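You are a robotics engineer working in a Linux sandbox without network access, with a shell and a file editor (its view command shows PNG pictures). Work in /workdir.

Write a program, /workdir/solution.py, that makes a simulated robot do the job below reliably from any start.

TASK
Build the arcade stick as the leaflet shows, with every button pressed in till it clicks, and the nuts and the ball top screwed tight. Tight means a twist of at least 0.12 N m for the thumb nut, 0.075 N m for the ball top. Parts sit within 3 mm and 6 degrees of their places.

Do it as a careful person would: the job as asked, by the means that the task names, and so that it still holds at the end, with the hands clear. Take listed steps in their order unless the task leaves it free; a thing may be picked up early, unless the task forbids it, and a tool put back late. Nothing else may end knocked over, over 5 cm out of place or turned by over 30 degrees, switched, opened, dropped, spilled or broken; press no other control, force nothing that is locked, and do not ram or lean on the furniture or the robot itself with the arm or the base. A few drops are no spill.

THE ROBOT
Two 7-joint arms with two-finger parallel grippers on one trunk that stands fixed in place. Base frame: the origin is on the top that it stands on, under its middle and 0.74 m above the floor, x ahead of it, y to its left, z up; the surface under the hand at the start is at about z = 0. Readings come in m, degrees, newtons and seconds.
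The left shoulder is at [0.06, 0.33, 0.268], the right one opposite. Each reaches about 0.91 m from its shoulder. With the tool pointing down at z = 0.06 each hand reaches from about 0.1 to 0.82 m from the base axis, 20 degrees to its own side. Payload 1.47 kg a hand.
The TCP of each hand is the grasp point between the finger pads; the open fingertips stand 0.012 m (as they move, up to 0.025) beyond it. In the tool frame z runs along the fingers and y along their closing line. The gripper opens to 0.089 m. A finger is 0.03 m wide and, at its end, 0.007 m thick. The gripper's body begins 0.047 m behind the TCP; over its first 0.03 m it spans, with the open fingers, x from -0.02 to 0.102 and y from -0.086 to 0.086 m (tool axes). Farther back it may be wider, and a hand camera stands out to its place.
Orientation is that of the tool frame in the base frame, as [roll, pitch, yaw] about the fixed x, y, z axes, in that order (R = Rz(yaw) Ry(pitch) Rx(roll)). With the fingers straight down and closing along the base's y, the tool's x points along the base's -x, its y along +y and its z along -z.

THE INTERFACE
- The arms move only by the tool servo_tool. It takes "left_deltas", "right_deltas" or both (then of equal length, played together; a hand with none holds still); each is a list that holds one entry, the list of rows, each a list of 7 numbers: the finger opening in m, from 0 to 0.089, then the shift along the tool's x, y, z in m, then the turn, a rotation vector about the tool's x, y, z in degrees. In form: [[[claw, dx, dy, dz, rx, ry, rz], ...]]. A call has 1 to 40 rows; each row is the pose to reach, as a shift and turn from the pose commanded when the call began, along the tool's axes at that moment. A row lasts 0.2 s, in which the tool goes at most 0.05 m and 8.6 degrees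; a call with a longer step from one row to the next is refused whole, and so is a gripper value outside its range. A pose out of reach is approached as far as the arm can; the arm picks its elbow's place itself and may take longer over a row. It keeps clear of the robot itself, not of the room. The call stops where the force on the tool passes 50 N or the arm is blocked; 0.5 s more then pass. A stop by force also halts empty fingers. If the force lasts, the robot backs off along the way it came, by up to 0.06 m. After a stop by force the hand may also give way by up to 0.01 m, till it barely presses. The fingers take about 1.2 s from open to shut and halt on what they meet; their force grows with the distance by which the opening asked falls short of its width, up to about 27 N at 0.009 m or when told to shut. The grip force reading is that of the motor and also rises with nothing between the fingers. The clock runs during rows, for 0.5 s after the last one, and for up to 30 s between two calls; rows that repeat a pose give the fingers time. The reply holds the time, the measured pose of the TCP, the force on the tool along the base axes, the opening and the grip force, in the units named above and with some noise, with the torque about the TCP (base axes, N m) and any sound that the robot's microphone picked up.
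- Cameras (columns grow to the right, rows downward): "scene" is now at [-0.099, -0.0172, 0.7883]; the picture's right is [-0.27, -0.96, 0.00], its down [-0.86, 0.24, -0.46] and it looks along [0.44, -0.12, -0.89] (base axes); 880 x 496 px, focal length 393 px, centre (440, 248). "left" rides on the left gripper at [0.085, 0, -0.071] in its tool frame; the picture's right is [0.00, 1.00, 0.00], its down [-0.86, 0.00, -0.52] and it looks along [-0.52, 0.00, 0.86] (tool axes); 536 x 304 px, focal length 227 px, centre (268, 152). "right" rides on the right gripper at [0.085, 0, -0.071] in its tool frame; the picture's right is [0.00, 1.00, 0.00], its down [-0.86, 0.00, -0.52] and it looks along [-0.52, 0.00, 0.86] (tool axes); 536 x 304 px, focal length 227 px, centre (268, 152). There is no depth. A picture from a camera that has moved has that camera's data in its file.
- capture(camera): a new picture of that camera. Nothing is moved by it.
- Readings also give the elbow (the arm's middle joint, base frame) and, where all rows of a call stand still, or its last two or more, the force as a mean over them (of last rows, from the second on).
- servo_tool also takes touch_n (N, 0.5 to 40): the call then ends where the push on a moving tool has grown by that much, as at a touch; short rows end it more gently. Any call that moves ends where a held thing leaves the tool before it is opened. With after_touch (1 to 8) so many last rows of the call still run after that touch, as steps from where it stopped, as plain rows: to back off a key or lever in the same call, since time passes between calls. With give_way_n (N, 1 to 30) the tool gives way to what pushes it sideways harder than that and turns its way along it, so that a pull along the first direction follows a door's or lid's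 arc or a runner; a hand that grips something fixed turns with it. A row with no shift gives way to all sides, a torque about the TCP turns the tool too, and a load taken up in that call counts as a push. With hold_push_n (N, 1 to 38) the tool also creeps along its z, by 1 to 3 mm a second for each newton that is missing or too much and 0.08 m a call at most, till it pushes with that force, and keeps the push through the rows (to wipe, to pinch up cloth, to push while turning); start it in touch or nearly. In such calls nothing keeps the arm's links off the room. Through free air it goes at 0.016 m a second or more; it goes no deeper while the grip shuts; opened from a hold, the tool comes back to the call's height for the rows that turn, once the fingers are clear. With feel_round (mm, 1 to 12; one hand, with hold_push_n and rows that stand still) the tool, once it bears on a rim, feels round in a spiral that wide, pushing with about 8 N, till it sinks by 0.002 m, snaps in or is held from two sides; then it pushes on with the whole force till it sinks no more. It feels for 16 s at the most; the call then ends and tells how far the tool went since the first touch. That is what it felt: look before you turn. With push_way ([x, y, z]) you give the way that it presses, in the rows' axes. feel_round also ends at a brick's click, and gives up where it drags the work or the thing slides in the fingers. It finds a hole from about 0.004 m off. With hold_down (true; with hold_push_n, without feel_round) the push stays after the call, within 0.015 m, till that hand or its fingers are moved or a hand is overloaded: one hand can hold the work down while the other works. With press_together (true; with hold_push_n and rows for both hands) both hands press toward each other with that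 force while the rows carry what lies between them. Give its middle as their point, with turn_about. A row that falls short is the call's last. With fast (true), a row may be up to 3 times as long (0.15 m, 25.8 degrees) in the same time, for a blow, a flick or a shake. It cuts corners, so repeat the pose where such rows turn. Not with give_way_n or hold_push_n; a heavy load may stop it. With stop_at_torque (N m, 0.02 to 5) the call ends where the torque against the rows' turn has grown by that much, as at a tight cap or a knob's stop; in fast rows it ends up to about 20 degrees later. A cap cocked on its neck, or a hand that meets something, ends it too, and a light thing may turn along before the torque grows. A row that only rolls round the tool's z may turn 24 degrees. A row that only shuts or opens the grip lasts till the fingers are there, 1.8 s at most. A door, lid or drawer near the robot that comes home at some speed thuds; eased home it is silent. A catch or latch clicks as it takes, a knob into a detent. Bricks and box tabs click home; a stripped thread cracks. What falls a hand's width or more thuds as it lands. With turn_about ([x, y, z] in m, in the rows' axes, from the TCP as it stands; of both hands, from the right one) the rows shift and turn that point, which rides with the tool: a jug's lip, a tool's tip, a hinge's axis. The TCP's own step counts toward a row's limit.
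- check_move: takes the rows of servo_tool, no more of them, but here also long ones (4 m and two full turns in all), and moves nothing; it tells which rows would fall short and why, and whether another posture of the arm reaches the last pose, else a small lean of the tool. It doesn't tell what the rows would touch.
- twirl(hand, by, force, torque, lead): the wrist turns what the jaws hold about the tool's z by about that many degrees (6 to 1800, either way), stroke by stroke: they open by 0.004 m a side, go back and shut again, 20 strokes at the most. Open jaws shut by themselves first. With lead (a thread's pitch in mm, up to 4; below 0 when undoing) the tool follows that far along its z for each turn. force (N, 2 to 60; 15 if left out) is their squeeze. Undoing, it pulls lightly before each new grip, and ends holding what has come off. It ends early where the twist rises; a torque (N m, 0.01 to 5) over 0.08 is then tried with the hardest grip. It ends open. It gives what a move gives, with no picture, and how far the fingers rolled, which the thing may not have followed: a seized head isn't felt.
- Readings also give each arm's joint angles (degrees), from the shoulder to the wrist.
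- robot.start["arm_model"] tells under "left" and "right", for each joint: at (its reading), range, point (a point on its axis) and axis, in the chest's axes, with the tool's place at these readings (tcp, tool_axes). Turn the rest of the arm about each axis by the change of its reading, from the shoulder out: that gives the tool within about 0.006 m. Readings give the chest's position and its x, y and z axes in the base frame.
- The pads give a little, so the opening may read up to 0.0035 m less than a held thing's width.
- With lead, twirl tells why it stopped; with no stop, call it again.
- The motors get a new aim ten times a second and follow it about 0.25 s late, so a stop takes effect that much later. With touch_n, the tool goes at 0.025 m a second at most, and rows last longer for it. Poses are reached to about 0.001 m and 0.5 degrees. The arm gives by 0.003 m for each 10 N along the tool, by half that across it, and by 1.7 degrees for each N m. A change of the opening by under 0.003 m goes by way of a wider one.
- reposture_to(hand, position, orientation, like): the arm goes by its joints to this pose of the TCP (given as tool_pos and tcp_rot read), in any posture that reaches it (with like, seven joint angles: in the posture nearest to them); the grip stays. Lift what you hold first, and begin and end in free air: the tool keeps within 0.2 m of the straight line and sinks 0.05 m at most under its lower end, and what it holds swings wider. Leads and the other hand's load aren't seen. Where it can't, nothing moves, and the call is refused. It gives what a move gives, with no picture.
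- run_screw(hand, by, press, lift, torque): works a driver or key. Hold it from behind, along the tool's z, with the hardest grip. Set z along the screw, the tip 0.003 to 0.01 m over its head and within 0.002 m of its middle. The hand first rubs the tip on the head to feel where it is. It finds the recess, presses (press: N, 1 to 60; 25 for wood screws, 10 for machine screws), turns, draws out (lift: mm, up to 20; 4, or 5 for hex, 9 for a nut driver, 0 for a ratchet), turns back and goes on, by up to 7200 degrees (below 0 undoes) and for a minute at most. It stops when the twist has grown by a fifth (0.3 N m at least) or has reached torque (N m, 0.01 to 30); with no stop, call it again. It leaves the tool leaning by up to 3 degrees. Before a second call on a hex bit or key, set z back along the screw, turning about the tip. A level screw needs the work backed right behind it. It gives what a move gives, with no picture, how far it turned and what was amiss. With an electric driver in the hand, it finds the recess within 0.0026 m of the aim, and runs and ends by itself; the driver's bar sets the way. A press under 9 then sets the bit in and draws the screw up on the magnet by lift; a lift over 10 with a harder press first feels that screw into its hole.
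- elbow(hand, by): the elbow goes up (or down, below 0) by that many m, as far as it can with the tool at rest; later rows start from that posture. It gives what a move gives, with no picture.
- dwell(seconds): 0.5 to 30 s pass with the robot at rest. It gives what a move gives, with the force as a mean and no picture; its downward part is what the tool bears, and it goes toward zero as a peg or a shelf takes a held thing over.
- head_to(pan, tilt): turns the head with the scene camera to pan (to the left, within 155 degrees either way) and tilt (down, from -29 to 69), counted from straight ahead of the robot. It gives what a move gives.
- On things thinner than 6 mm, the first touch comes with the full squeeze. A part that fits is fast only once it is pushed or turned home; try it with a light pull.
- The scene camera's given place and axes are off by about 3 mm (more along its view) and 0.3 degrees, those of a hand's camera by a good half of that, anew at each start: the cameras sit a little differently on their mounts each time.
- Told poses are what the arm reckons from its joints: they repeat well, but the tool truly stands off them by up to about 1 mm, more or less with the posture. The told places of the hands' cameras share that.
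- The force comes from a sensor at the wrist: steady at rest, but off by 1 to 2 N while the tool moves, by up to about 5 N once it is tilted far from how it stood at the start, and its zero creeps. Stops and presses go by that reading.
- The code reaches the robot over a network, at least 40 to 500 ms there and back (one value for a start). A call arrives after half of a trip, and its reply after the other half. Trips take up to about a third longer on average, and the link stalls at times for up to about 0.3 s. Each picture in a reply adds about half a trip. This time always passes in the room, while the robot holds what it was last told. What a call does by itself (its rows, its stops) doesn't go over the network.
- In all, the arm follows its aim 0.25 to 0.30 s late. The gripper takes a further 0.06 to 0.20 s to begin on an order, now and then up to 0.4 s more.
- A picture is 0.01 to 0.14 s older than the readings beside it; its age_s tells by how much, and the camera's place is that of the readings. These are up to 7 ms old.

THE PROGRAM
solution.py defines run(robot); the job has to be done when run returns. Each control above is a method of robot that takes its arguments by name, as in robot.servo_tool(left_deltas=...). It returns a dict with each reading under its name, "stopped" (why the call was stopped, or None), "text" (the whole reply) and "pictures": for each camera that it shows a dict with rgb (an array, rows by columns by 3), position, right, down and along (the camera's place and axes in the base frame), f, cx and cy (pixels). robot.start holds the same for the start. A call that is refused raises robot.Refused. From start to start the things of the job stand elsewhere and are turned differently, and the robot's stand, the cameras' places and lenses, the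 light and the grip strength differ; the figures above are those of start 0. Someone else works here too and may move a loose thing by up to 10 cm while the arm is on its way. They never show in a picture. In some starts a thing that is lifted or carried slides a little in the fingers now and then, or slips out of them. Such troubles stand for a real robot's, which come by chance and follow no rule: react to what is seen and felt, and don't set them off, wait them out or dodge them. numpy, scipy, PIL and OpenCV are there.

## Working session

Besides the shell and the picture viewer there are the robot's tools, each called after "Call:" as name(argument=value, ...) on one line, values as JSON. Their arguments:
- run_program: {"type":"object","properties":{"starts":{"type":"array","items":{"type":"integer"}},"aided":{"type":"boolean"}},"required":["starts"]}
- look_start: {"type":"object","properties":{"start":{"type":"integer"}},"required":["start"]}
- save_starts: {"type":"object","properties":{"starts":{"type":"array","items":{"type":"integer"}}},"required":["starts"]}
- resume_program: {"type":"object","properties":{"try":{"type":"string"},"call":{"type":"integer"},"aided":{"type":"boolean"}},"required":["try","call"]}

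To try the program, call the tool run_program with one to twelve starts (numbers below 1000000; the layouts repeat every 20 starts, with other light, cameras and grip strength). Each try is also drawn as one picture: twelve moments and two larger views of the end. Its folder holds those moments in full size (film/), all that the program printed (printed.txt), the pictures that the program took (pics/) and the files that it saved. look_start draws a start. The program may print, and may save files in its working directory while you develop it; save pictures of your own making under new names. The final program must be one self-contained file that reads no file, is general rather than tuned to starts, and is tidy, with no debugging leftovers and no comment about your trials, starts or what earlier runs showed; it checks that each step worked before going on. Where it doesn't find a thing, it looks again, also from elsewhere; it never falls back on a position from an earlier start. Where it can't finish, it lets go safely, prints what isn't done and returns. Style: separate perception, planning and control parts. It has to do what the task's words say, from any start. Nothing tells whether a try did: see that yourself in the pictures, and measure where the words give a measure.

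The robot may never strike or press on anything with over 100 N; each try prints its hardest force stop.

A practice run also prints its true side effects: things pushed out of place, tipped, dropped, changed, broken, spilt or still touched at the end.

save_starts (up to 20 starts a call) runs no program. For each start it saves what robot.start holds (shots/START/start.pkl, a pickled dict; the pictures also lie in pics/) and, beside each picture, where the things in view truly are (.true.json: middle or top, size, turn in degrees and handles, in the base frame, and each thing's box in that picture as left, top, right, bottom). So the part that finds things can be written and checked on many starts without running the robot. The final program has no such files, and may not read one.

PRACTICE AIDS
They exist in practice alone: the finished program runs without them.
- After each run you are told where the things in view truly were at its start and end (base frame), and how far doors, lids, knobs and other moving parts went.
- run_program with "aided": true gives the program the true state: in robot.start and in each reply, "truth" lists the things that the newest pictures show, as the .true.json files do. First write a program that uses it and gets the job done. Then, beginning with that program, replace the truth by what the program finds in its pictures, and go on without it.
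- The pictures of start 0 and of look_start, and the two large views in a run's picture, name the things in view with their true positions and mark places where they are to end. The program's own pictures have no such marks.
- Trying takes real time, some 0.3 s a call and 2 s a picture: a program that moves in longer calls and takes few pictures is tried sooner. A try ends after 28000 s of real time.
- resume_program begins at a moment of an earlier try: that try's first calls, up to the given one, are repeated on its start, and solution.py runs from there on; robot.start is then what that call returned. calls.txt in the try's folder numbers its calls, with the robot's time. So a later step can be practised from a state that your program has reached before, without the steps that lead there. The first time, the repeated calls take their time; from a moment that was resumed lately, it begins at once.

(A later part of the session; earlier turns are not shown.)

```bash
cd /workdir; cat src/skills.py
```

```text
from control import *
# ============================================================================
# Control: the skills of the working hand
# ============================================================================

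@dataclass
class Load:
    """The part in the hand, its pose in the tool frame, and the tool's pose when it was taken."""
    kind: Kind
    in_hand: Pose
    taken: Pose


@dataclass
class Thread:
    """A screwed part's pitch (m), its squeeze (m) while it is run down, and the twist (N m) to tighten it to."""
    lead: float
    squeeze: float
    twist: float


THREADS = {NUT: Thread(0.0008, 0.0045, 0.18), BALL: Thread(0.001, 0.004, 0.13)}


class Worker:
    """The right hand with its camera: goes places, looks, takes parts and puts them in.

    `lost_at` is the place round which a part has to be sought, after it fell or was not where it had been.
    """

    CARRY_HEIGHT = 0.13
    PICK_RISE = 0.095
    STROKES = (280.0, 160.0)
    SHUT = 0.004
    DABS = [radius * MM * rot_z(angle)[:, 0] for radius, step in ((0, 360), (1.0, 60), (1.9, 40)) for angle in range(0, 360, step)]

    def __init__(self, link, scene, arm, idle_arm):
        self.link = link
        self.scene = scene
        self.arm = arm
        self.idle_arm = idle_arm
        self.planner = Planner(arm.kin, scene, np.vstack([HEAD_POLE, idle_arm.spheres()]))
        self.correction = np.zeros(7)
        self.load = None
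        self.lost_at = None

    # ---- looking ----

    def picture(self):
        self.link.call('dwell', seconds=0.5)
        shot = self.link.call('capture', camera=self.arm.side)['pictures'][self.arm.side]
        links = self.arm.spheres()[:len(self.arm.kin.link_of)]
        fingers = [self.arm.pose(piece) for piece in finger_pieces(self.arm.width)]
        log('  picture', self.link.calls, self.link.reply['time'], self.arm.pose.p / MM, self.arm.q.round())  # DEV
        dump(self, shot)  # DEV
        return Picture(shot, self.correction, np.vstack([self.planner.rest_of_robot, links]), fingers)

    def picture_from(self, target, distance):
        aside = (-38, 38) if self.load and self.load.kind is PANEL else (0,)
        self.visit(views(np.asarray(target, float), distance, aside), self.arm.width, 0.0)
        return self.picture()

    def pictures_round(self, target, distance):
        """Up to three close pictures of a place, each from another side."""
        options, pictures = views(target, distance, (0, -32, 32), best_pitch=0), []
        self.arm.grip(FULL_OPEN)
        while options and len(pictures) < 3 and (plan := self.plan(options, FULL_OPEN, 0.0)):
            self.travel(*plan)
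            pictures.append(self.picture())
            options = [(tool, cost) for tool, cost in options if norm(tool(CAMERA_IN_TOOL.p) - pictures[-1].eye) > 0.6 * distance]
        return pictures

    def calibrate(self, panel):
        """Finds how the camera truly sits on the hand, from pictures of the panel taken while the tool rolls."""
        spots = [panel((x, y, 0.13)) for x in (-0.03, 0.03) for y in (-0.03, 0.03)]
        self.visit([(Pose(p, tool_down(heading)), 0.0) for p in spots for heading in range(0, 360, 30)], FULL_OPEN, 0.0, spin=110)
        pictures = []
        for turn in (-110, 110, 110):
            self.arm.play(self.arm.roll(turn), FULL_OPEN)
            pictures.append(self.picture())
        self.arm.play(self.arm.roll(-110))
        fit = find_panel(pictures, least=0.15)
        if fit is not None:
            fit = refine(pictures, PANEL.shape, fit.pose, SLIDE_AND_TURN + CAMERA, (8, 5, 3, 2, 1.5, 1.5), count=400)
            log('calibration', pictures[0].correction, fit.pose.p / MM, fit.pose.yaw, fit.quality, fit.seen)  # DEV
        if fit is None or fit.quality < 0.55:
            raise Trouble('the panel was not seen well enough to set the camera by')
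        self.correction = pictures[0].correction
        self.scene.add_panel(fit)

    # ---- going places ----

    def plan(self, options, width, rise, spin=0.0, without=None, slanted=False):
        """The best site among `options` that there is a route to, and that route; or None."""
        load = self.load and load_spheres(self.load.kind, self.load.in_hand)
        sites = self.planner.sites(options, self.arm.q, width, self.scene.solids(without), rise, load, spin, slanted)
        for site in itertools.islice(sites, 8):
            route = self.planner.route(self.arm.q, site.q, max(width, self.arm.width), self.scene.solids(), load)
            if route is not None:
                return site, route
        return None

    def travel(self, site, route):
        for q in route:
            self.go_by_joints(q, site.hover if q is route[-1] else None)
        return site

    def go_by_joints(self, q, pose=None, halvings=3):
        """One leg of a route. A leg that is refused is cut in two; from one that is blocked, the arm backs out."""
        start = self.arm.q
        try:
            stopped = self.arm.reposture(q, pose)
        except self.link.robot.Refused:
            log('   refused', self.arm.q.round(), q.round())  # DEV
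            if not halvings:
                self.planner.shunned.append(q)
                raise
            self.go_by_joints((start + q) / 2, None, halvings - 1)
            return self.go_by_joints(q, pose, halvings - 1)
        if np.abs(self.arm.q - q).max() > 12 or stopped: log('   posture off', self.arm.q.round(1), q.round())  # DEV
        self.check(None)
        if stopped:
            self.planner.shunned.append(q)
            self.arm.reposture(self.arm.q + (start - self.arm.q) * min(1.0, 15 / np.abs(start - self.arm.q).max(initial=1)))
            self.check(stopped)
        if norm(np.subtract(*self.arm.kin.spheres([self.arm.q, q], PALM_SPHERES)[0])).max() > 0.08:
            self.planner.shunned.append(q)
            raise Trouble('the arm took another posture than planned')

    def visit(self, options, width, rise, spin=0.0):
        """Goes to hover over one of the tool poses in `options`."""
        plan = self.plan(options, width, rise, spin)
        if plan is None:
            raise Trouble('there is no free way to the place')
        return self.travel(*plan)

    def check(self, stopped):
        """Makes sure that a move through free air ended well and that the load is still there."""
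        if self.load and self.arm.width < self.arm.opening + 0.003:
            kind = self.load.kind
            self.lose(kind, (self.arm.pose @ self.load.in_hand).p)
            self.arm.grip(self.arm.opening + 0.018)
            raise Trouble(f'the {kind.name} slipped out of the fingers')
        if stopped:
            self.planner.shunned += [self.arm.q] * ('left the tool' not in stopped)
            raise Trouble(f'the arm was stopped: {stopped}')

    def lose(self, kind, place):
        """Notes that a part lies somewhere round `place`, in any stance."""
        self.load, self.lost_at = None, place * (1, 1, 0)
        self.scene.upset.add(kind)

    def rise_to(self, height, way_up=UP):
        """Lifts the tool till the TCP is at `height`, or as far as the arm can."""
        if height > self.arm.aim.p[2]:
            stopped = self.arm.shift((height - self.arm.aim.p[2]) * way_up, step=0.025)
            self.check(None if stopped == OUT_OF_REACH else stopped)

    def sink(self, goal, free, touch, way_up=UP, step=0.004):
        """Goes over `goal`, then down: briskly till `free` above it, and on by feel. Returns the height that is left."""
        height = self.arm.aim.p[2] - goal.p[2]
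        free = min(free, height)
        self.check(self.arm.move(goal.shifted(height * way_up), goal.shifted(free * way_up), step=0.02))
        aim = self.arm.aim_for(goal)
        stopped = self.arm.move(aim.shifted(max(free - 0.002, 0) * way_up), aim, step=step, touch_n=touch)
        left = self.arm.pose.p[2] - goal.p[2]
        self.check(stopped if stopped == OUT_OF_REACH and left > 0.0035 else None)
        return left

    # ---- taking and setting down ----

    def approach(self, part, reluctance):
        """Hovers over the part with the fingers ready; returns the site and the manner of taking it, or None."""
        plans = []
        for manner in manners(part, reluctance):
            if all(cost > manner.cost + 2 + min(extra for _, extra in manner.options) for cost, *_ in plans):
                plan = self.plan(manner.options, manner.width + manner.play, self.PICK_RISE, without=part, slanted=not manner.direct)
                plans += [(plan[0].cost + manner.cost, plan, manner)] if plan else []
        if not plans:
            log(' no grasp', part.kind.name, part.pose.p / MM)  # DEV
            return None
        _, plan, manner = min(plans, key=lambda entry: entry[0])
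        site = self.travel(*plan)
        self.arm.grip(manner.width + manner.play)
        log(' approach', part.kind.name, part.pose.p / MM, 'leaning' * (not manner.direct), round(180 - site.work.tilt), round(site.cost, 1), manner.width, manner.play)  # DEV
        return site, manner

    def take(self, part, site, manner):
        """Looks at the part from the site and lifts it; returns False if it isn't there as expected."""
        kind, expected, opening = part.kind, part.pose, self.arm.opening
        part = self.scene.confirm(self.picture(), part)
        if part is None:
            log('   not there')  # DEV
            self.lost_at = expected.p * (1, 1, 0) if self.scene.lacking(kind) else None
            return False
        turn = float(wrap(Pose(R=part.pose.R @ expected.R.T).yaw, kind.symmetry or 360)) if part.turn_shows else 0.0
        motion = upright(part.pose.p, turn) @ Pose(-expected.p)
        goal = motion @ site.work
        log('   seen', part.pose.p / MM, round(turn, 1), round(part.merit, 2), truth(self, kind, part.pose))  # DEV
        if abs(turn) > 12 or not self.planner.can_sink(self.arm.q, goal.p - site.hover.p, site.way_up, opening, self.scene.solids(part)):
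            log('   replan')  # DEV
            return False
        if self.sink(goal, part.solids()[0].top - lowest_finger(goal, manner.width) + 0.014, 5, site.way_up) < 0.003:
            self.arm.grip(manner.width - 0.012)
            log('   grip', self.arm.width, (self.arm.pose.p - goal.p) / MM)  # DEV
            if abs(self.arm.width - manner.width) < (0.003 if part.standing else 0.005):
                self.load = Load(kind, self.arm.pose.inverse() @ motion @ expected, self.arm.pose)
            else:
                self.arm.grip(opening)
        else: log('   sink short', (self.arm.pose.p - goal.p) / MM)  # DEV
        self.scene.take(part)
        if self.load is None:
            self.lose(kind, part.pose.p)
        self.rise_to(site.hover.p[2], site.way_up)
        return self.load is not None

    def release(self, play):
        self.load = None
        self.arm.grip(self.arm.width + play)

    def set_down(self):
        """Lays the panel back on its stand, and any other part on a free spot of the table, as upright as it can."""
        load, play = self.load, HANDLING[self.load.kind].play
        if load.kind is PANEL and PANEL in self.scene.homes:
            site = self.visit([(self.scene.homes[PANEL] @ load.in_hand.inverse(), 0.0)], self.arm.width + play, self.PICK_RISE)
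        else:
            site = self.hover_over_free_spot(play)
        self.sink(site.work.raised(-0.002), 0.014, 3)
        pose = self.arm.pose @ load.in_hand
        log('   set down', pose.p / MM, round(pose.tilt), round(180 - site.work.tilt), 'fall', round(corners(load.kind, pose)[:, 2].min() / MM, 1))  # DEV
        self.release(play)
        if load.kind in self.scene.upset:
            self.lose(load.kind, pose.p)
        else:
            self.scene.loose.append(Part(load.kind, upright(pose.p * (1, 1, 0), pose.yaw), 2.0, 0.002, fallen=load.kind in STAND_HEIGHT))
        self.rise_to(site.hover.p[2], site.way_up)

    def hover_over_free_spot(self, play):
        kind, in_hand = self.load.kind, self.load.in_hand
        for _ in range(3):
            spots = (entry for entry in free_spots(self.scene, kind, self.arm.pose.p) if self.can_take_at(kind, entry[0]))
            spots = list(itertools.islice(spots, 7 if kind in self.scene.upset else 3))
            plans = (self.plan([(upright(spot, turn) @ tool, cost) for spot, cost in spots for turn in range(0, 360, 30)],
                               self.arm.width + play, self.PICK_RISE) for tool, _ in footings(kind, self.load.taken, in_hand) if spots)
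            plan = next(filter(None, plans), None)
            if plan is None:
                break
            site = self.travel(*plan)
            self.scene.update(self.past_load(self.picture()), kind)
            if room_at(self.scene, (site.work @ in_hand).p) > kind.reach + 0.01:
                return site
        raise Trouble('there is no free spot on the table')

    def can_take_at(self, kind, spot):
        """Whether a part that stood on this spot could be taken from straight above, however it is turned."""
        handling, solids = HANDLING[kind], self.scene.solids()
        sites = (self.planner.sites(grasps(kind, upright(spot, yaw)), None, handling.width + handling.play, solids, self.PICK_RISE)
                 for yaw in range(0, min(kind.symmetry, 180) or 1, 45))
        return all(any(site.cost < 5 for site in itertools.islice(ways, 1)) for ways in sites)

    def past_load(self, picture):
        """The picture with the held part masked out."""
        return picture.without(self.load.kind.shape.placed(self.arm.pose @ self.load.in_hand).pieces) if self.load else picture

    # ---- putting in ----

    def sight_load(self, picture):
        """Measures how the part lies in the fingers; one that hangs askew is set down."""
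        kind, tool = self.load.kind, self.arm.pose
        fit = sight_held(picture, kind, tool @ self.load.in_hand)
        log('   held', ((tool.inverse() @ fit.pose).p - self.load.in_hand.p) / MM, fit.pose.p / MM, round(fit.pose.yaw, 1), 'lean', round(fit.pose.tilt, 1), round(fit.quality, 2), round(fit.seen, 2), truth(self, kind, fit.pose))  # DEV
        if fit.quality > 0.3:
            self.load.in_hand = tool.inverse() @ fit.pose
        if fit.quality <= 0.3 or fit.pose.tilt > 5:
            self.put_aside(f'the {kind.name} hangs askew in the fingers')

    def put_aside(self, reason):
        """Sets the held part down, to be looked at and taken anew."""
        self.scene.upset.add(self.load.kind)
        self.set_down()
        raise Trouble(reason)

    def sight_case(self, picture):
        """Brings the case's pose up to date; returns False if it had to be sought anew from above."""
        if self.scene.track_case(self.past_load(picture)):
            return True
        for x, y in ((0, 0), (0.05, 0.07), (0.05, -0.07)):
            if self.scene.refind_case(self.past_load(self.picture_from(self.scene.case.p + (x, y, 0), 0.36))):
                return False
        raise Trouble('the case is not to be seen')

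    def hover_over(self, kind, seat):
        """Goes over a seat, with its part or without. Returns the site and the stroke that the tool is free to roll there."""
        handling, entry = HANDLING[kind], self.scene.case @ entry_to(kind, seat)
        tools = placings(kind, entry, self.load.in_hand) if self.load else [tool for tool, _ in grasps(kind, entry)]
        options, width = with_view_of(self.scene, tools), handling.width + (0.009 if kind in THREADS else 0.002)
        plans = [(self.plan(options, width, self.CARRY_HEIGHT - handling.enters, stroke / 2), stroke)
                 for stroke in (self.STROKES if kind in THREADS else (0.0,))]
        plans = [(plan[0].cost - stroke / 40, plan, stroke) for plan, stroke in plans if plan]
        if not plans:
            raise Trouble(f'there is no free way to the seat of the {kind.name}')
        _, plan, stroke = min(plans, key=lambda entry: entry[0])
        log(' hover', kind.name, round(plan[0].cost, 1), stroke)  # DEV
        return self.travel(*plan), stroke

    def insert(self, seat):
        """Lowers the held part into its seat, as far as it goes in the fingers. Returns the site and the stroke."""
        kind, site = self.load.kind, None
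        entry = entry_to(kind, seat)
        for _ in range(3):
            if site is None:
                if kind is PANEL and not self.peek_past_panel(entry):
                    continue
                site, stroke = self.hover_over(kind, seat)
            picture = self.picture()
            self.sight_load(picture)
            if kind is not PANEL and not self.sight_case(picture):
                site = None
                continue
            held, target = self.arm.pose @ self.load.in_hand, self.scene.case @ entry
            turn = float(wrap(target.yaw - held.yaw, kind.symmetry)) if kind.symmetry else 0.0
            goal = upright(target.p, turn) @ Pose(-held.p) @ Pose(self.arm.pose.p, self.arm.aim.R)
            if self.lower_in(goal):
                return site, stroke
            self.rise_to(site.hover.p[2])
        return self.put_aside(f'the {kind.name} does not go in')

    def peek_past_panel(self, entry):
        """The held panel hides the case from above, so the case is sighted from beside it."""
        shifts = [(0, 0.11, 0), (0, -0.11, 0), (0.12, 0, 0)]
        options = [(self.scene.case @ entry.shifted(shift) @ self.load.in_hand.inverse(), 0.0) for shift in shifts]
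        self.visit([(tool.raised(self.CARRY_HEIGHT - entry.p[2]), cost) for tool, cost in options], self.arm.width, 0.0)
        return self.sight_case(self.picture())

    def lower_in(self, goal):
        """Sinks the part to `goal`; where it catches on a rim, pushes a little harder and then feels round for the way in."""
        def left():
            self.check(None)
            return self.arm.pose.p[2] - goal.p[2]

        handling, beyond, near_enough, on_a_rim = HANDLING[self.load.kind], 0.001, 0.0028, 0.0045
        free = handling.meets - handling.enters + beyond + 0.007
        if self.load.kind is not WASHER:
            self.sink(goal.raised(-beyond), free, 3)
        elif not self.dab_in(goal, free):
            return False
        for feel in (False, True):
            if left() > near_enough or not feel: log('   left', round(left() / MM, 1), (self.arm.pose.p - goal.p)[:2] / MM, truth(self, self.load.kind, self.arm.pose @ self.load.in_hand))  # DEV
            if feel and left() > on_a_rim:
                self.arm.play([self.arm.aim] * 2, hold_push_n=8, feel_round=3, push_way=(-UP @ self.arm.aim.R).tolist())
            if left() > near_enough:
                self.arm.shift(-(left() + beyond) * UP, step=0.002, touch_n=7)
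        return left() < near_enough

    def dab_in(self, goal, free):
        """Tries spots round `goal` with light touches till the washer, too thin to be rubbed round, goes over the sleeve."""
        rim = HANDLING[SLEEVE].seat + SLEEVE.height - HANDLING[WASHER].enters
        for shift in self.DABS:
            left = self.sink(goal.shifted(shift), free, 2.5, step=0.002)
            log('   dab', shift / MM, round(left / MM, 1), (self.arm.pose.p - goal.p)[:2] / MM, truth(self, WASHER, self.arm.pose @ self.load.in_hand))  # DEV
            if left < rim - 0.008:
                return True
            self.rise_to(goal.p[2] + max(left, rim) + 0.004)
        return False

    def press(self, button, clicks):
        """Presses the button that rests in its hole with the shut fingers; `clicks` were heard before it was put there."""
        over = Pose(button.raised(TEAL.height + fingertip(self.SHUT)).p, self.arm.aim.R)
        self.check(self.arm.move(over.raised(0.022), step=0.02))
        self.arm.grip(self.SHUT)
        for force in (7, 14, 25):
            left = self.sink(over.raised(-0.012), 0.019, force) - 0.012
            log('   press', force, self.link.clicks - clicks, round(left / MM, 1))  # DEV
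            self.check(self.arm.move(over.raised(0.007), step=0.01))
            if self.link.clicks > clicks:
                break
        if abs(left) > 0.0025:
            raise Trouble('the button did not go home')

    def screw(self, kind, pose, stroke):
        """Runs the part that stands on its thread at `pose` down stroke by stroke, and tightens it."""
        handling, thread = HANDLING[kind], THREADS[kind]
        loose, middle = handling.width + 0.009, Pose(pinch(kind, pose, 0, 0).p, self.arm.aim.R)
        way = pose.p[2] - handling.seat
        self.load = None
        self.arm.grip(loose)
        if self.sink(middle, 0.02, 5) > 0.003:
            raise Trouble(f'the fingers do not get round the {kind.name}')

        def roll_back_to(angle):
            now = (middle.inverse() @ self.arm.aim).yaw
            self.check(self.arm.play(self.arm.roll(angle - now, start=middle @ Pose(R=rot_z(now))), loose))

        for _ in range(int(1.7 * (handling.enters - handling.seat) / thread.lead * 360 / stroke) + 3):
            roll_back_to(-stroke / 2)
            stopped = self.arm.play(self.arm.roll(stroke, thread.lead * (way > 0)), handling.width - thread.squeeze, stop_at_torque=0.07)
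            if abs(self.arm.width - handling.width) > 0.003:
                raise Trouble(f'the {kind.name} is not between the fingers')
            advance = thread.lead * (way > 0) * ((middle.inverse() @ self.arm.aim).yaw + stroke / 2) / 360
            middle, way = middle.raised(-advance), way - advance
            if stopped:
                log('   strokes', _ + 1, round(way / MM, 1), truth(self, kind, self.arm.pose))  # DEV
                roll_back_to(-stroke / 4)
                reply = self.arm.call('twirl', by=60, force=15, torque=thread.twist, lead=thread.lead / MM)
                self.arm.grip(loose)
                if 'rose to the torque' in reply['text']:
                    return
        raise Trouble(f'the {kind.name} does not get tight')
```

```bash
cd /workdir; cat src/job.py
```

```text
from skills import *
# ============================================================================
# Control: the job
# ============================================================================

STEPS = ([(LEVER, LEVER_AT), (BOARD, BOARD_AT), (PANEL, (0, 0))] + [(NUT, stud) for stud in STUDS]
         + [(kind, hole) for kind, holes in ((TEAL, TEAL_HOLES), (ORANGE, ORANGE_HOLES), (WHITE, WHITE_HOLES)) for hole in holes]
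         + [(SLEEVE, LEVER_AT), (WASHER, LEVER_AT), (BALL, LEVER_AT)])


class Job:
    """Surveys the table and mounts the parts in the leaflet's order."""

    IDLE_POSTURE = np.array([-25.0, -30, 0, 125, 0, 85, 0])
    ATTEMPTS = 6
    PATIENCE = 600.0

    def __init__(self, robot):
        self.link = Link(robot)
        self.arm, self.idle_arm = Arm(self.link, 'right'), Arm(self.link, 'left')
        spheres = self.arm.spheres()
        nearest_wall = min((spheres[:, 1] - spheres[:, 3]).min() - 0.005, self.arm.kin.shoulder[1] - 0.15)
        self.scene = Scene(Room(nearest_wall, [(-1.0, 1.0, 0.48)]))
        self.worker = None
        self.tried = None
        self.deadline = 0.0

    def run(self):
        try:
            self.park_idle_arm()
            self.persist(self.survey)
            for kind, spot in STEPS:
                log('STEP', kind.name, spot, self.link.calls, self.link.reply['time'])  # DEV
                self.persist(self.mount, kind, seat_at(kind, spot))
            print('The arcade stick is built.')
        except (Trouble, self.link.robot.Refused) as trouble:
            left = ', '.join(kind.name for kind, _ in STEPS[len(self.scene.mounted):])
            print(f'Stopped because {trouble}. Not done: {left}.')
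        self.withdraw()

    def persist(self, step, *arguments):
        """Runs a step; where it goes wrong, lifts the hand clear and runs it again."""
        self.deadline = self.link.reply['time'] + self.PATIENCE
        for attempt in range(self.ATTEMPTS):
            try:
                if attempt:
                    self.worker.rise_to(0.17)
                return step(*arguments)
            except (Trouble, self.link.robot.Refused) as trouble:
                log('TROUBLE', trouble, self.link.calls)  # DEV
                if 'slipped' not in str(trouble): print('trouble:', trouble, self.link.calls)  # DEV
                if attempt == self.ATTEMPTS - 1 or self.link.reply['time'] > self.deadline:
                    raise

    def mind_the_time(self):
        if self.link.reply['time'] > self.deadline:
            raise Trouble('a step makes no headway')

    # ---- finding things ----

    def park_idle_arm(self):
        planner = Planner(self.idle_arm.kin, self.scene, np.vstack([HEAD_POLE, self.arm.spheres()]))
        for q in planner.route(self.idle_arm.q, self.IDLE_POSTURE, FULL_OPEN, self.scene.solids()) or [self.IDLE_POSTURE]:
            self.idle_arm.reposture(q)
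        self.worker = Worker(self.link, self.scene, self.arm, self.idle_arm)

    def survey(self):
        """Finds the wall, the leaflets and the case, sets the camera by the panel, and maps the parts."""
        pictures = self.find_room()
        closer = list(self.sweep())
        pictures += closer
        self.scene.room.leaflets = find_leaflets(pictures, 0.45) or self.scene.room.leaflets
        self.scene.case, self.scene.loose = None, []
        panel = find_panel(pictures, least=0.2)
        if panel is None:
            raise Trouble('the panel was not found')
        self.worker.calibrate(panel.pose)
        for picture in pictures:
            picture.correct(self.worker.correction)
        case = find_case(pictures)
        if case is None:
            raise Trouble('the case was not found')
        self.scene.case = case.pose
        self.scene.room.wall_y = find_wall(closer, self.scene.room.wall_y + 0.025) or self.scene.room.wall_y
        for picture in pictures:
            self.scene.update(picture, PANEL)
        further = self.sweep(0.05)
        while any(map(self.scene.lacking, LOOSE_KINDS)) and (picture := next(further, None)):
            self.scene.update(picture)
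        log('room', self.scene.room.wall_y, np.array(self.scene.room.leaflets).tolist(), 'case', self.scene.case.p / MM, self.scene.case.yaw)  # DEV
        for kind in LOOSE_KINDS: log('  ', kind.name, kind.count, [(*(p.pose.p[:2] / MM).round().astype(int).tolist(), round(p.merit, 2)) for p in self.scene.loose if p.kind is kind])  # DEV

    def find_room(self):
        pictures, beyond = [], self.arm.kin.shoulder[1] - 0.09
        self.arm.grip(Worker.SHUT)
        for y, distance in ((-0.3, 0.45), (-0.5, 0.5)):
            pictures.append(self.worker.picture_from((0.33, y, 0), distance))
            wall = find_wall(pictures, beyond)
            if wall is not None:
                break
        self.scene.room = Room(-0.85 if wall is None else wall + 0.005, find_leaflets(pictures, 0.45) or self.scene.room.leaflets)
        return pictures

    def look_at(self, places):
        """Yields pictures from above those of these places that the arm can reach."""
        for x, y in places:
            self.mind_the_time()
            if self.arm.opening > Worker.SHUT:
                self.arm.grip(Worker.SHUT)
            plan = self.worker.plan(views(np.array([x, y, 0]), 0.29), self.arm.width, 0.0)
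            if plan is not None:
                self.worker.travel(*plan)
                yield self.worker.picture()

    def sweep(self, shift=0.0):
        """Yields pictures that cover the table from the wall to the far side of the kit."""
        rows = self.scene.room.wall_y + np.array([0.61, 0.375, 0.14]) + shift
        return self.look_at([(0.4 - shift, y) for y in rows] + [(0.14 + shift, y) for y in rows[::-1]])

    def examine(self, picture, kind):
        """Looks closely at what may be a stray part of this kind in the picture; returns whether one was found."""
        fresh = (place for place in self.scene.strays(picture, kind) if not self.scene.is_decoy(kind, place))
        for place in itertools.islice(fresh, 2):
            if self.scene.identify(self.worker.pictures_round(place, 0.19 + kind.reach), kind, place):
                log('   ', truth(self.worker, kind, self.scene.loose[-1].pose))  # DEV
                return True
        return False

    def seek_lost(self, kind):
        """Looks for the part round the place where it was lost."""
        near, self.worker.lost_at = self.worker.lost_at[:2], None
        log('SEEK', kind.name, near / MM, self.link.calls)  # DEV
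        for picture in self.look_at(near + [(0, 0), (0.1, -0.06), (-0.1, 0.06)]):
            if self.examine(picture, kind):
                return

    # ---- mounting ----

    def go_for(self, kind, reluctance):
        """Hovers over a part of this kind; where none is known or in reach, looks the table over from several places."""
        if self.worker.lost_at is not None:
            self.seek_lost(kind)
        sweeps = itertools.chain(self.sweep(0.05), self.sweep())
        out_of_reach = []
        while True:
            for part in self.scene.candidates(kind):
                reached = None if part in out_of_reach else self.worker.approach(part, reluctance)
                if reached is not None:
                    return (part, *reached)
                out_of_reach.append(part)
            picture = next(sweeps, None)
            if picture is None:
                raise Trouble(f'no {kind.name} is to be seen within reach')
            self.scene.update(picture)
            if self.scene.lacking(kind):
                self.examine(picture, kind)

    def fetch(self, kind):
        """Ends with a part of this kind held the way it is put in."""
        reluctance = 3
        for _ in range(8):
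            part, site, manner = self.go_for(kind, reluctance)
            if part.kind is not kind:
                self.scene.update(self.worker.picture())
            elif self.worker.take(part, site, manner):
                if manner.direct:
                    return
                self.worker.set_down()
                reluctance = 20
        raise Trouble(f'the {kind.name} could not be taken')

    def mount(self, kind, seat):
        """Puts a part into its seat, unless an earlier attempt left it there, makes it fast and checks it."""
        worker, clicks, pose = self.worker, self.link.clicks, None
        if self.tried is seat and worker.load is None:
            site, stroke, pose = self.revisit(kind, seat)
        if pose is None:
            if worker.load is None:
                self.fetch(kind)
            self.tried = seat
            site, stroke = worker.insert(seat)
            pose = self.arm.pose @ worker.load.in_hand
            if kind not in THREADS:
                worker.release(0.005 if kind is BOARD else 0.007)
        if kind in THREADS:
            worker.screw(kind, pose, stroke)
        elif kind in BUTTONS:
            worker.press(pose.raised(seat.p[2] - pose.p[2]), clicks)
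        worker.rise_to(site.work.p[2] + 0.04)
        picture = worker.picture()
        if kind is not PANEL:
            self.scene.track_case(picture.without(self.scene.showing(kind, seat)))
        felt_home = kind in THREADS or kind in BUTTONS
        if self.scene.locate(picture, kind, seat) is None:  # DEV
            log('   DOUBT', truth(worker, kind, self.scene.case @ seat))  # DEV
        if not felt_home and self.scene.locate(picture, kind, seat) is None:
            raise Trouble(f'the {kind.name} is not in its seat')
        self.scene.mounted.append((kind, seat))
        worker.rise_to(site.hover.p[2])

    def revisit(self, kind, seat):
        """Looks whether the last attempt left the part in its seat. Returns the site, the stroke, and its pose or None."""
        worker = self.worker
        for _ in range(2):
            site, stroke = worker.hover_over(kind, seat)
            picture = worker.picture()
            if kind is PANEL or worker.sight_case(picture.without(self.scene.showing(kind, seat))):
                break
        pose = self.scene.locate(picture, kind, seat) or self.scene.locate(picture, kind, entry_to(kind, seat))
        if pose is None:
            self.tried = None
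            if worker.lost_at is None and self.scene.lacking(kind):
                worker.lose(kind, (self.scene.case @ seat).p)
        return site, stroke, pose

    def withdraw(self):
        """Leaves the hand empty and high above the work."""
        try:
            if self.worker.load is not None:
                self.worker.set_down()
            self.worker.rise_to(0.2)
        except (Trouble, self.link.robot.Refused) as trouble:
            print(f'The hand could not withdraw: {trouble}.')


def run(robot):
    Job(robot).run()
```

```bash
cd /workdir; grep -n "dab" runs/036*/log.txt | head; cat tools/story.sh; cat exp/lift.py; cat tools/build.py; cat tools/st.py
```

```text
runs/036_start89/log.txt:817:   dab [0. 0. 0.] 24.9 [ 1.62 -0.35] TRUE [259, -320, 81] yaw 58.0 tilt 180 z [0.08, 0.083]
#!/bin/bash
# story.sh RUN from-line count : log without picture lines
awk -v a=$2 'NR>=a' /workdir/runs/$1/log.txt | grep -vE "^  picture|   case |held0|stopped in row [0-9]+ touch" | sed -E 's/np.float64\(([^)]*)\)/\1/g; s/  +/ /g' | cut -c1-${W:-150} | head -${3:-40}
TIME_CAP=2700; Job.PATIENCE=330.
def run(robot):
    job=Job(robot); job.park_idle_arm(); job.persist(job.survey); w=job.worker; arm=job.arm; sc=job.scene
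    rng=np.random.default_rng(int(abs(sc.case.p[1]+sc.loose[3].pose.p[0])*10000)+SEED); armed=[False]; original=Worker.rise_to
    def rise_to(self,height,way_up=UP):
        if armed[0] and self.load is not None:
            armed[0]=False; kind=self.load.kind; h=rng.uniform(.45,1)*(height-arm.aim.p[2]); shut=arm.opening
            top=arm.aim.shifted(h*way_up); arm.move(top,step=.025)
            a=rng.uniform(0,6.28); lean=rng.uniform(0,5 if kind is PANEL else 14)
            arm.move(Pose(top.p,rot_vec(lean*np.array([np.cos(a),np.sin(a),0]))@top.R))
            arm.move(arm.aim.raised(.012),step=.004,opening=arm.width+.006); arm.grip(shut); arm.move(top.raised(.012))
            log('DROPPED',kind.name,top.p/MM,round(lean))
            self.check(None)
        return original(self,height,way_up)
    Worker.rise_to=rise_to; Worker.screw=lambda self,kind,pose,stroke:(self.release(.009))
    for k,(kind,spot) in enumerate(STEPS):
        log('STEP',kind.name,spot,job.link.calls,job.link.reply['time']); armed[0]=k in DROP
        seat=seat_at(kind,spot)
        if kind in THREADS: seat=entry_to(kind,seat); HANDLING[kind].seat=HANDLING[kind].enters
        try: job.persist(job.mount,kind,seat)
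        except (Trouble,robot.Refused) as e:
            log('GAVE UP',kind.name,e); print('gave up',kind.name,e)
            if kind is PANEL: return
            if w.load: w.release(.01)
            w.rise_to(.17); w.lost_at=None
            sc.mounted.append((kind,seat))
SEED=0; DROP=[0,1,2,3,5,7,11,13,15,16,17,18]
"""build.py [dev] : concatenates src into solution.py; without 'dev' strips the DEV lines."""
import sys,re
dev='dev' in sys.argv
order='geometry robot_model parts vision finders scene planning grasps control skills job'.split()
head='"""Builds the arcade stick with the right arm, guided by its hand camera and its sense of touch."""\n'
out=[]
for name in order:
    lines=open(f'/workdir/src/{name}.py').read().split('\n')
    lines=[l for l in lines if not re.match(r'from (%s) import \*'%'|'.join(order),l)]
    if not dev: lines=[l for l in lines if not l.rstrip().endswith('# DEV')]
    out.append('\n'.join(lines).strip('\n'))
text=head+'\n\n\n'.join(out)+'\n'
for a in sys.argv[1:]:
    if a.endswith('.py'): text+='\n\n'+open(a).read()
compile(text,'solution.py','exec')
open('/workdir/solution.py','w').write(text); print(len(text.split('\n')),'lines')
import sys,os; sys.path.insert(0,'/workdir/tools'); sys.path.insert(0,'/workdir/src'); os.chdir('/tmp')
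from vis import draw,save,loadpic,glob,time
from job import *
import pickle,functools
np.set_printoptions(precision=2,suppress=True,linewidth=190)
KN={k.name:k for k in LOOSE_KINDS+[PANEL,CASE]}
@functools.lru_cache(None)
def states(run):
    out={}
    with open(glob.glob(f'/workdir/runs/{run}')[0]+'/states.pkl','rb') as f:
        while True:
            try: n,s=pickle.load(f); out[n]=s
            except EOFError: return out
def get(run,n,corr=None):
    S=states(run); s=S[n]; r=s['reply']
    files=sorted(glob.glob(f'/workdir/runs/{run}/pics/*_right.png'),key=lambda f:int(os.path.basename(f).split('_')[0]))
    files=files[len(files)-len(S):]; f=files[sorted(S).index(n)]
    tool=Pose(r['right_tool_pos'],Rotation.from_euler('xyz',r['right_tcp_rot'],degrees=True).as_matrix())
    p=Picture(loadpic(f),S[max(S)]['correction'] if corr is None else corr,np.vstack([s['rest'],s['spheres']]),[tool(x) for x in finger_pieces(r['right_width'])])
    sc=Scene(Room(*s['room'])); sc.case=s['case'] and Pose(*s['case']); sc.mounted=[(KN[k],Pose(x)) for k,x in s['mounted']]
    sc.loose=[Part(KN[a[0]],Pose(a[1],a[2]),*a[3:]) for a in s['loose']]; sc.homes={KN[k]:Pose(a,b) for k,a,b in s.get('homes',[])}; sc.upset={KN[k] for k in s.get('upset',[])}; p.truth=s.get('truth') or r.get('truth')
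    p.scene,p.tool,p.reply,p.file,p.n,p.run=sc,tool,r,f,n,run; p.load=s['load'] and Load(KN[s['load'][0]],Pose(*s['load'][1:]),tool)
    return p
def planner(p):
    st=pickle.load(open('/workdir/shots/0/start.pkl','rb'))
    K=Kinematics(st['arm_model']['right'],np.array(p.reply['chest position'])); return Planner(K,p.scene,states(p.run)[p.n]['rest'])
```

```bash
cd /workdir; for r in runs/031_start65 runs/031_start75 runs/034_start81 runs/034_start82 runs/034_start83 runs/035_start84 runs/035_start85 runs/035_start86 runs/035_start87; do echo == $r; sed -n '/STEP dust washer/,/STEP ball/p' $r/log.txt | grep -E "held |left |seen|feel|sits" | cut -c1-220 | head -8; done
```

```text
== runs/031_start65
   seen [494.89 -51.18  10.  ] 0.0 0.92 TRUE [495, -51, 11] yaw 103.0 tilt 0 z [0.01, 0.013]
   held [-0.41  0.63 -0.  ] [ 258.87 -221.82  130.5 ] -14.7 lean 1.4 0.7 0.76 TRUE [259, -222, 132] yaw 82.0 tilt 1 z [0.131, 0.134]
   left 24.7 [-0.16  0.12] TRUE [259, -222, 81] yaw 82.0 tilt 0 z [0.08, 0.082]
   sits dust washer [-0.07  0.17] 0.96 0.61 colour 0.94
== runs/031_start75
   seen [365.46 -74.27  10.  ] 0.0 0.89 TRUE [365, -75, 11] yaw 53.0 tilt 0 z [0.01, 0.013]
   held [-0.14 -0.2  -0.  ] [ 260.25 -320.85  129.3 ] -0.7 lean 0.2 0.69 0.81 TRUE [261, -322, 131] yaw 52.0 tilt 0 z [0.129, 0.132]
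   left 25.3 [ 0.05 -0.48] TRUE [260, -322, 81] yaw 52.0 tilt 0 z [0.08, 0.083]
   left 25.1 [ 0.35 -0.48] TRUE [261, -322, 81] yaw 52.0 tilt 1 z [0.08, 0.083]
     # 618 servo_tool 1104.0 ['the right tool went since the first touch: [-0.0016, -0.0031, -0.026]', 'stopped in row 2 (right hand): it sank and bears again, or is held from two sides'] [-0.4  0.1  0.9]
   sits dust washer [-1.67  0.71] 0.97 0.65 colour 0.93
== runs/034_start81
   seen [396.64  54.83  10.  ] 0.0 0.93 TRUE [396, 54, 11] yaw 78.0 tilt 0 z [0.01, 0.013]
   held [ 0.55  0.36 -0.  ] [ 260.45 -123.22  129.7 ] -14.8 lean 0.1 0.74 0.83 TRUE [260, -123, 131] yaw 63.0 tilt 0 z [0.13, 0.132]
   left 25.4 [0.39 0.08] TRUE [261, -122, 81] yaw 63.0 tilt 0 z [0.08, 0.083]
   left 25.3 [ 0.69 -0.02] TRUE [261, -122, 81] yaw 63.0 tilt 0 z [0.08, 0.083]
     # 707 servo_tool 1221.7 ['the right tool went since the first touch: [-0.0037, -0.0012, -0.0254]', 'stopped in row 2 (right hand): it sank and bears again, or is held from two sides'] [-0.8  0.6  1.4]
   sits dust washer [-2.01 -0.86] 0.97 0.66 colour 0.95
   sits dust washer [-2.01 -0.86] 0.97 0.66 colour 0.95
== runs/034_start82
   seen [ 399.   -171.63   10.  ] 0.0 0.95 TRUE [399, -172, 11] yaw 83.0 tilt 0 z [0.01, 0.013]
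   held [-0.74  1.53 -0.  ] [ 257.96 -317.71  129.6 ] 29.9 lean 0.1 0.8 0.75 TRUE [258, -319, 131] yaw 112.0 tilt 0 z [0.13, 0.132]
   left -1.0 [ 0.37 -0.18] TRUE [257, -320, 55] yaw 112.0 tilt 0 z [0.054, 0.057]
   sits dust washer [-0.12 -0.19] 0.96 0.61 colour 0.98
   sits dust washer [-0.12 -0.19] 0.96 0.61 colour 0.98
== runs/034_start83
   seen [ 474.54 -205.04   10.  ] 0.0 0.9 TRUE [475, -206, 11] yaw 125.0 tilt 0 z [0.01, 0.013]
   held [ 0.17 -0.3  -0.  ] [ 260.67 -320.33  130.1 ] 15.1 lean 0.1 0.79 0.8 TRUE [261, -321, 131] yaw 140.0 tilt 0 z [0.13, 0.133]
   left 25.6 [ 0.81 -0.27] TRUE [260, -321, 81] yaw 140.0 tilt 0 z [0.08, 0.083]
   left 25.3 [0.81 0.13] TRUE [260, -320, 81] yaw 139.0 tilt 1 z [0.08, 0.083]
     # 617 servo_tool 1058.3 ['the right tool went since the first touch: [-0.0009, -0.0006, -0.0252]', 'stopped in row 2 (right hand): it sank and bears again, or is held from two sides'] [-1.1  0.1  0.9]
   sits dust washer [-0.42  0.6 ] 0.98 0.61 colour 0.95
   sits dust washer [-0.42  0.6 ] 0.98 0.61 colour 0.95
== runs/035_start84
   seen [ 501.23 -125.8    10.  ] 0.0 0.94 TRUE [502, -126, 11] yaw 98.0 tilt 0 z [0.01, 0.013]
   held [0.22 1.19 0.01] [ 257.61 -222.2   130.  ] -0.0 lean 0.3 0.8 0.8 TRUE [259, -222, 131] yaw 98.0 tilt 1 z [0.13, 0.133]
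   left 25.5 [0.6  0.51] TRUE [260, -221, 81] yaw 98.0 tilt 1 z [0.08, 0.083]
   left 25.3 [0.9  0.31] TRUE [260, -222, 81] yaw 97.0 tilt 1 z [0.079, 0.083]
     # 628 servo_tool 1100.7 ['the right tool went since the first touch: [-0.0023, 0.0002, -0.0058]', 'stopped in row 2 (right hand): it sank and bears again, or is held from two sides'] [-0.1 -0.8  2.1]
   sits dust washer [-1.08  0.48] 0.13 0.61 colour 0.61
   sits dust washer [-3.34  4.21] 0.22 0.69 colour 0.58
TROUBLE no dust washer is to be seen within reach 941
== runs/035_start85
   seen [493.85 -50.5   10.  ] 0.0 0.96 TRUE [495, -51, 11] yaw 103.0 tilt 0 z [0.01, 0.013]
   held [ 1.69  0.03 -0.01] [ 257.46 -221.69  130.2 ] -14.9 lean 0.2 0.8 0.76 TRUE [258, -223, 132] yaw 84.0 tilt 0 z [0.13, 0.133]
   left -0.4 [-0.53 -0.22] TRUE [258, -221, 56] yaw 84.0 tilt 0 z [0.054, 0.057]
   sits dust washer [-0.13 -0.66] 0.98 0.61 colour 0.95
   sits dust washer [-0.13 -0.66] 0.98 0.61 colour 0.95
== runs/035_start86
   seen [ 443.99 -142.61   10.  ] 0.0 0.87 TRUE [444, -144, 11] yaw 86.0 tilt 0 z [0.01, 0.013]
   held [ 0.72  0.36 -0.  ] [ 259.37 -321.57  129.9 ] 0.4 lean 0.2 0.78 0.8 TRUE [259, -322, 131] yaw 86.0 tilt 0 z [0.13, 0.132]
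   left 25.0 [-0.48 -0.1 ] TRUE [259, -321, 81] yaw 86.0 tilt 0 z [0.08, 0.082]
   sits dust washer [0.41 0.02] 0.94 0.61 colour 0.94
   sits dust washer [0.41 0.02] 0.94 0.61 colour 0.94
== runs/035_start87
   seen [498.53 -85.94  10.  ] 0.0 0.9 TRUE [499, -86, 11] yaw 93.0 tilt 0 z [0.01, 0.013]
   held [0.48 0.62 0.  ] [ 256.39 -120.03  130.5 ] 30.4 lean 0.1 0.74 0.76 TRUE [257, -120, 132] yaw 128.0 tilt 0 z [0.13, 0.133]
   left -0.5 [0.37 0.3 ] TRUE [258, -121, 55] yaw 128.0 tilt 0 z [0.054, 0.057]
   sits dust washer [1.04 0.21] 0.89 0.61 colour 0.99
   sits dust washer [1.04 0.21] 0.89 0.61 colour 0.99
```

```bash
cd /workdir; sed -n 790,850p runs/036_start89/log.txt | cut -c1-260
```

```text
   strays dust washer [(325, 4, 14, 43, np.float64(0.63), 1.0), (271, -331, 65, 48, np.float64(0.66), 0.58)]
  picture 1321 2465.4 [330.8   5.6 125.7] [  62.    8.  -17.  124.   15.   60. -144.]
  picture 1324 2471.4 [336.4  25.3 123.4] [106.   8. -55. 130.   9.  46. -15.]
  picture 1327 2476.1 [344.9  -5.9 123.7] [134.  23. -87. 133.  30.  50.  56.]
   identify dust washer [339.41  31.38  14.27] axis [-0.78  0.03  0.63] 50.9 0.32 1.0
  picture 1331 2483.8 [ 282.8 -351.5  173.6] [ 140.   59. -148.  164.   28.   73.   28.]
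  picture 1334 2489.3 [ 291.4 -320.6  173.4] [ 146.   58. -146.  163.   29.   72.  -54.]
  picture 1338 2496.8 [ 260.1 -312.3  173.8] [  19.  -60.  -14.  168.  -12.   71. -104.]
   identify dust washer [ 255.34 -334.25   66.4 ] axis [-0.3  -0.63  0.72] 44.0 0.42 0.69
  picture 1342 2507.2 [ 314.  -133.4  185.4] [ 50. -43.  -2. 167. -39.  40.  76.]
   strays dust washer [(368, -167, 11, 36, np.float64(0.78), 1.0)]
  picture 1346 2516.8 [ 379.6 -186.3  120.3] [ 49. -14. -25. 150.  -9.  43.  91.]
  picture 1349 2522.6 [ 388.  -155.3  120.8] [ 59. -11. -32. 146.  -8.  43.   4.]
  picture 1352 2527.9 [ 356.4 -146.9  120.5] [ 59. -15. -27. 150. -10.  44. -80.]
   identify dust washer [ 369.48 -168.1    -1.06] axis [ 0.01 -0.03  1.  ] 1.6 0.84 1.0
    TRUE [369, -167, 1] yaw 59.0 tilt 180 z [0.0, 0.003]
 approach dust washer [ 369.48 -168.1     0.  ]  0 1.7 0.0375 0.014
  picture 1356 2534.8 [ 369.6 -168.1  118.1] [  32.  -13.   -5.  151.   -1.   42. -122.]
   fallen seen [-0.19  1.31  0.  ] 0.9 1.0
   seen [ 369.29 -166.79    0.  ] 0.0 2.0 TRUE [369, -167, 1] yaw 59.0 tilt 180 z [0.0, 0.003]
   grip 0.038 [0.71 0.89 1.18]
 hover dust washer 9.1 0.0
  picture 1363 2546.4 [ 258.1 -320.1  154.4] [  38.  -69.  -35.  170.  -33.   77. -117.]
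      held0 [2.   1.71 0.  ] 0.77 slid [ 2.83  0.98 -1.2 ] 0.83
   held [-1.96  2.26  1.21] [ 260.19 -320.04  128.8 ] -14.8 lean 0.1 0.83 0.9 TRUE [259, -320, 131] yaw 58.0 tilt 180 z [0.13, 0.132]
   case [ 264.07 -377.9 ] -90.1 0.9 0.57
     # 1365 servo_tool 2552.0 ['stopped in row 13 touch'] [-0.1 -0.3  0.5]
   dab [0. 0. 0.] 24.9 [ 1.62 -0.35] TRUE [259, -320, 81] yaw 58.0 tilt 180 z [0.08, 0.083]
     # 1367 servo_tool 2554.7 ['stopped in row 2 (right hand): the held thing left the tool'] [-0.9 -0.7 -0.1]
TROUBLE the dust washer slipped out of the fingers 1368
 hover dust washer 12.2 0.0
  picture 1372 2560.9 [ 258.3 -319.9  152. ] [  42.  -71.  -38.  170.  -37.   79. -144.]
   case [ 263.5  -378.02] -90.12 0.83 0.58
   sits dust washer [3.92 0.09] 0.26 0.61 colour 0.71
   sits dust washer [ 2.27 -0.43] 0.25 0.62 colour 0.71
SEEK dust washer [ 258.72 -319.56] 1372
  picture 1376 2567.0 [ 294.9 -319.9  185.4] [  70.  -36.  -61.  139.  -19.   92. -153.]
   strays dust washer [(323, -5, 13, 46, np.float64(0.77), 1.0), (217, -10, 13, 46, np.float64(0.82), 1.0), (259, -319, 71, 43, np.float64(0.83), 0.67), (259, -319, 71, 43, np.float64(0.83), 0.67), (259, -319, 71, 43, np.float64(0.83), 0.67)]
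  picture 1380 2576.0 [197.2 -20.2 122.4] [  77.  -16.  -12.  152.   -5.   43. -140.]
  picture 1383 2581.2 [205.7  11.1 122.3] [ 70.  -9.  -3. 146.  -1.  43. -52.]
  picture 1386 2586.3 [236.6   3.  121.9] [ 64.  -8.  -2. 145.  -1.  43.  33.]
   identify dust washer [249.56   6.93  16.78] axis [-0.02 -0.79  0.61] 52.2 0.3 1.0
  picture 1390 2594.1 [ 279.2 -329.9  179.6] [  8. -53.  -8. 165.  -7.  68.  36.]
  picture 1393 2599.6 [ 271.  -299.   179.8] [ 13. -55.  -5. 166.  -4.  69. -48.]
  picture 1396 2605.0 [ 264.8 -321.6  181.9] [  12.  -43.  -15.  158.   -2.   77. -148.]
   identify dust washer [ 259.3  -318.87   76.97] axis [0.45 0.55 0.71] 45.0 0.73 0.67
    TRUE [259, -319, 78] yaw 54.0 tilt 136 z [0.064, 0.093]
 approach dust washer [ 259.3  -318.87   76.97] leaning 36 5.5 0.0375 0.014
  picture 1400 2613.8 [ 284.3 -288.4  190.4] [  8. -18.  17. 142. -11.  88. -25.]
   fallen seen [ 0.   -0.91  0.  ] 0.76 1.0
   seen [ 259.3  -319.78   76.97] -0.2 2.0 TRUE [259, -319, 78] yaw 54.0 tilt 136 z [0.064, 0.093]
   grip 0.0376 [ 0.02  1.44 -0.31]
  picture 1407 2630.6 [ 413.9 -289.3  120.6] [ -26.   -8.   29.  143.   13.   52. -146.]
     # 1409 servo_tool 2635.3 ['stopped in row 4 touch'] [-0.4 -0.6  0.8]
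   set down [ 410.55 -285.56    6.87] 0 9 fall 6.9
SEEK dust washer [ 410.55 -285.56] 1411
  picture 1415 2643.7 [ 442.1 -303.8  185.3] [ -60.   16.   61.  114.    2.   84. -148.]
   strays dust washer [(410, -285, 3, 18, np.float64(0.82), 1.0)]
  picture 1419 2653.7 [ 390.1 -274.   113.1] [ -13.  -17.   24.  154.   10.   42. -148.]
  picture 1422 2659.9 [ 421.  -264.8  112.6] [-21. -10.  32. 147.   8.  42. -56.]
  picture 1425 2665.2 [ 428.9 -295.9  112.5] [-32. -10.  37. 147.   9.  42.  28.]
```

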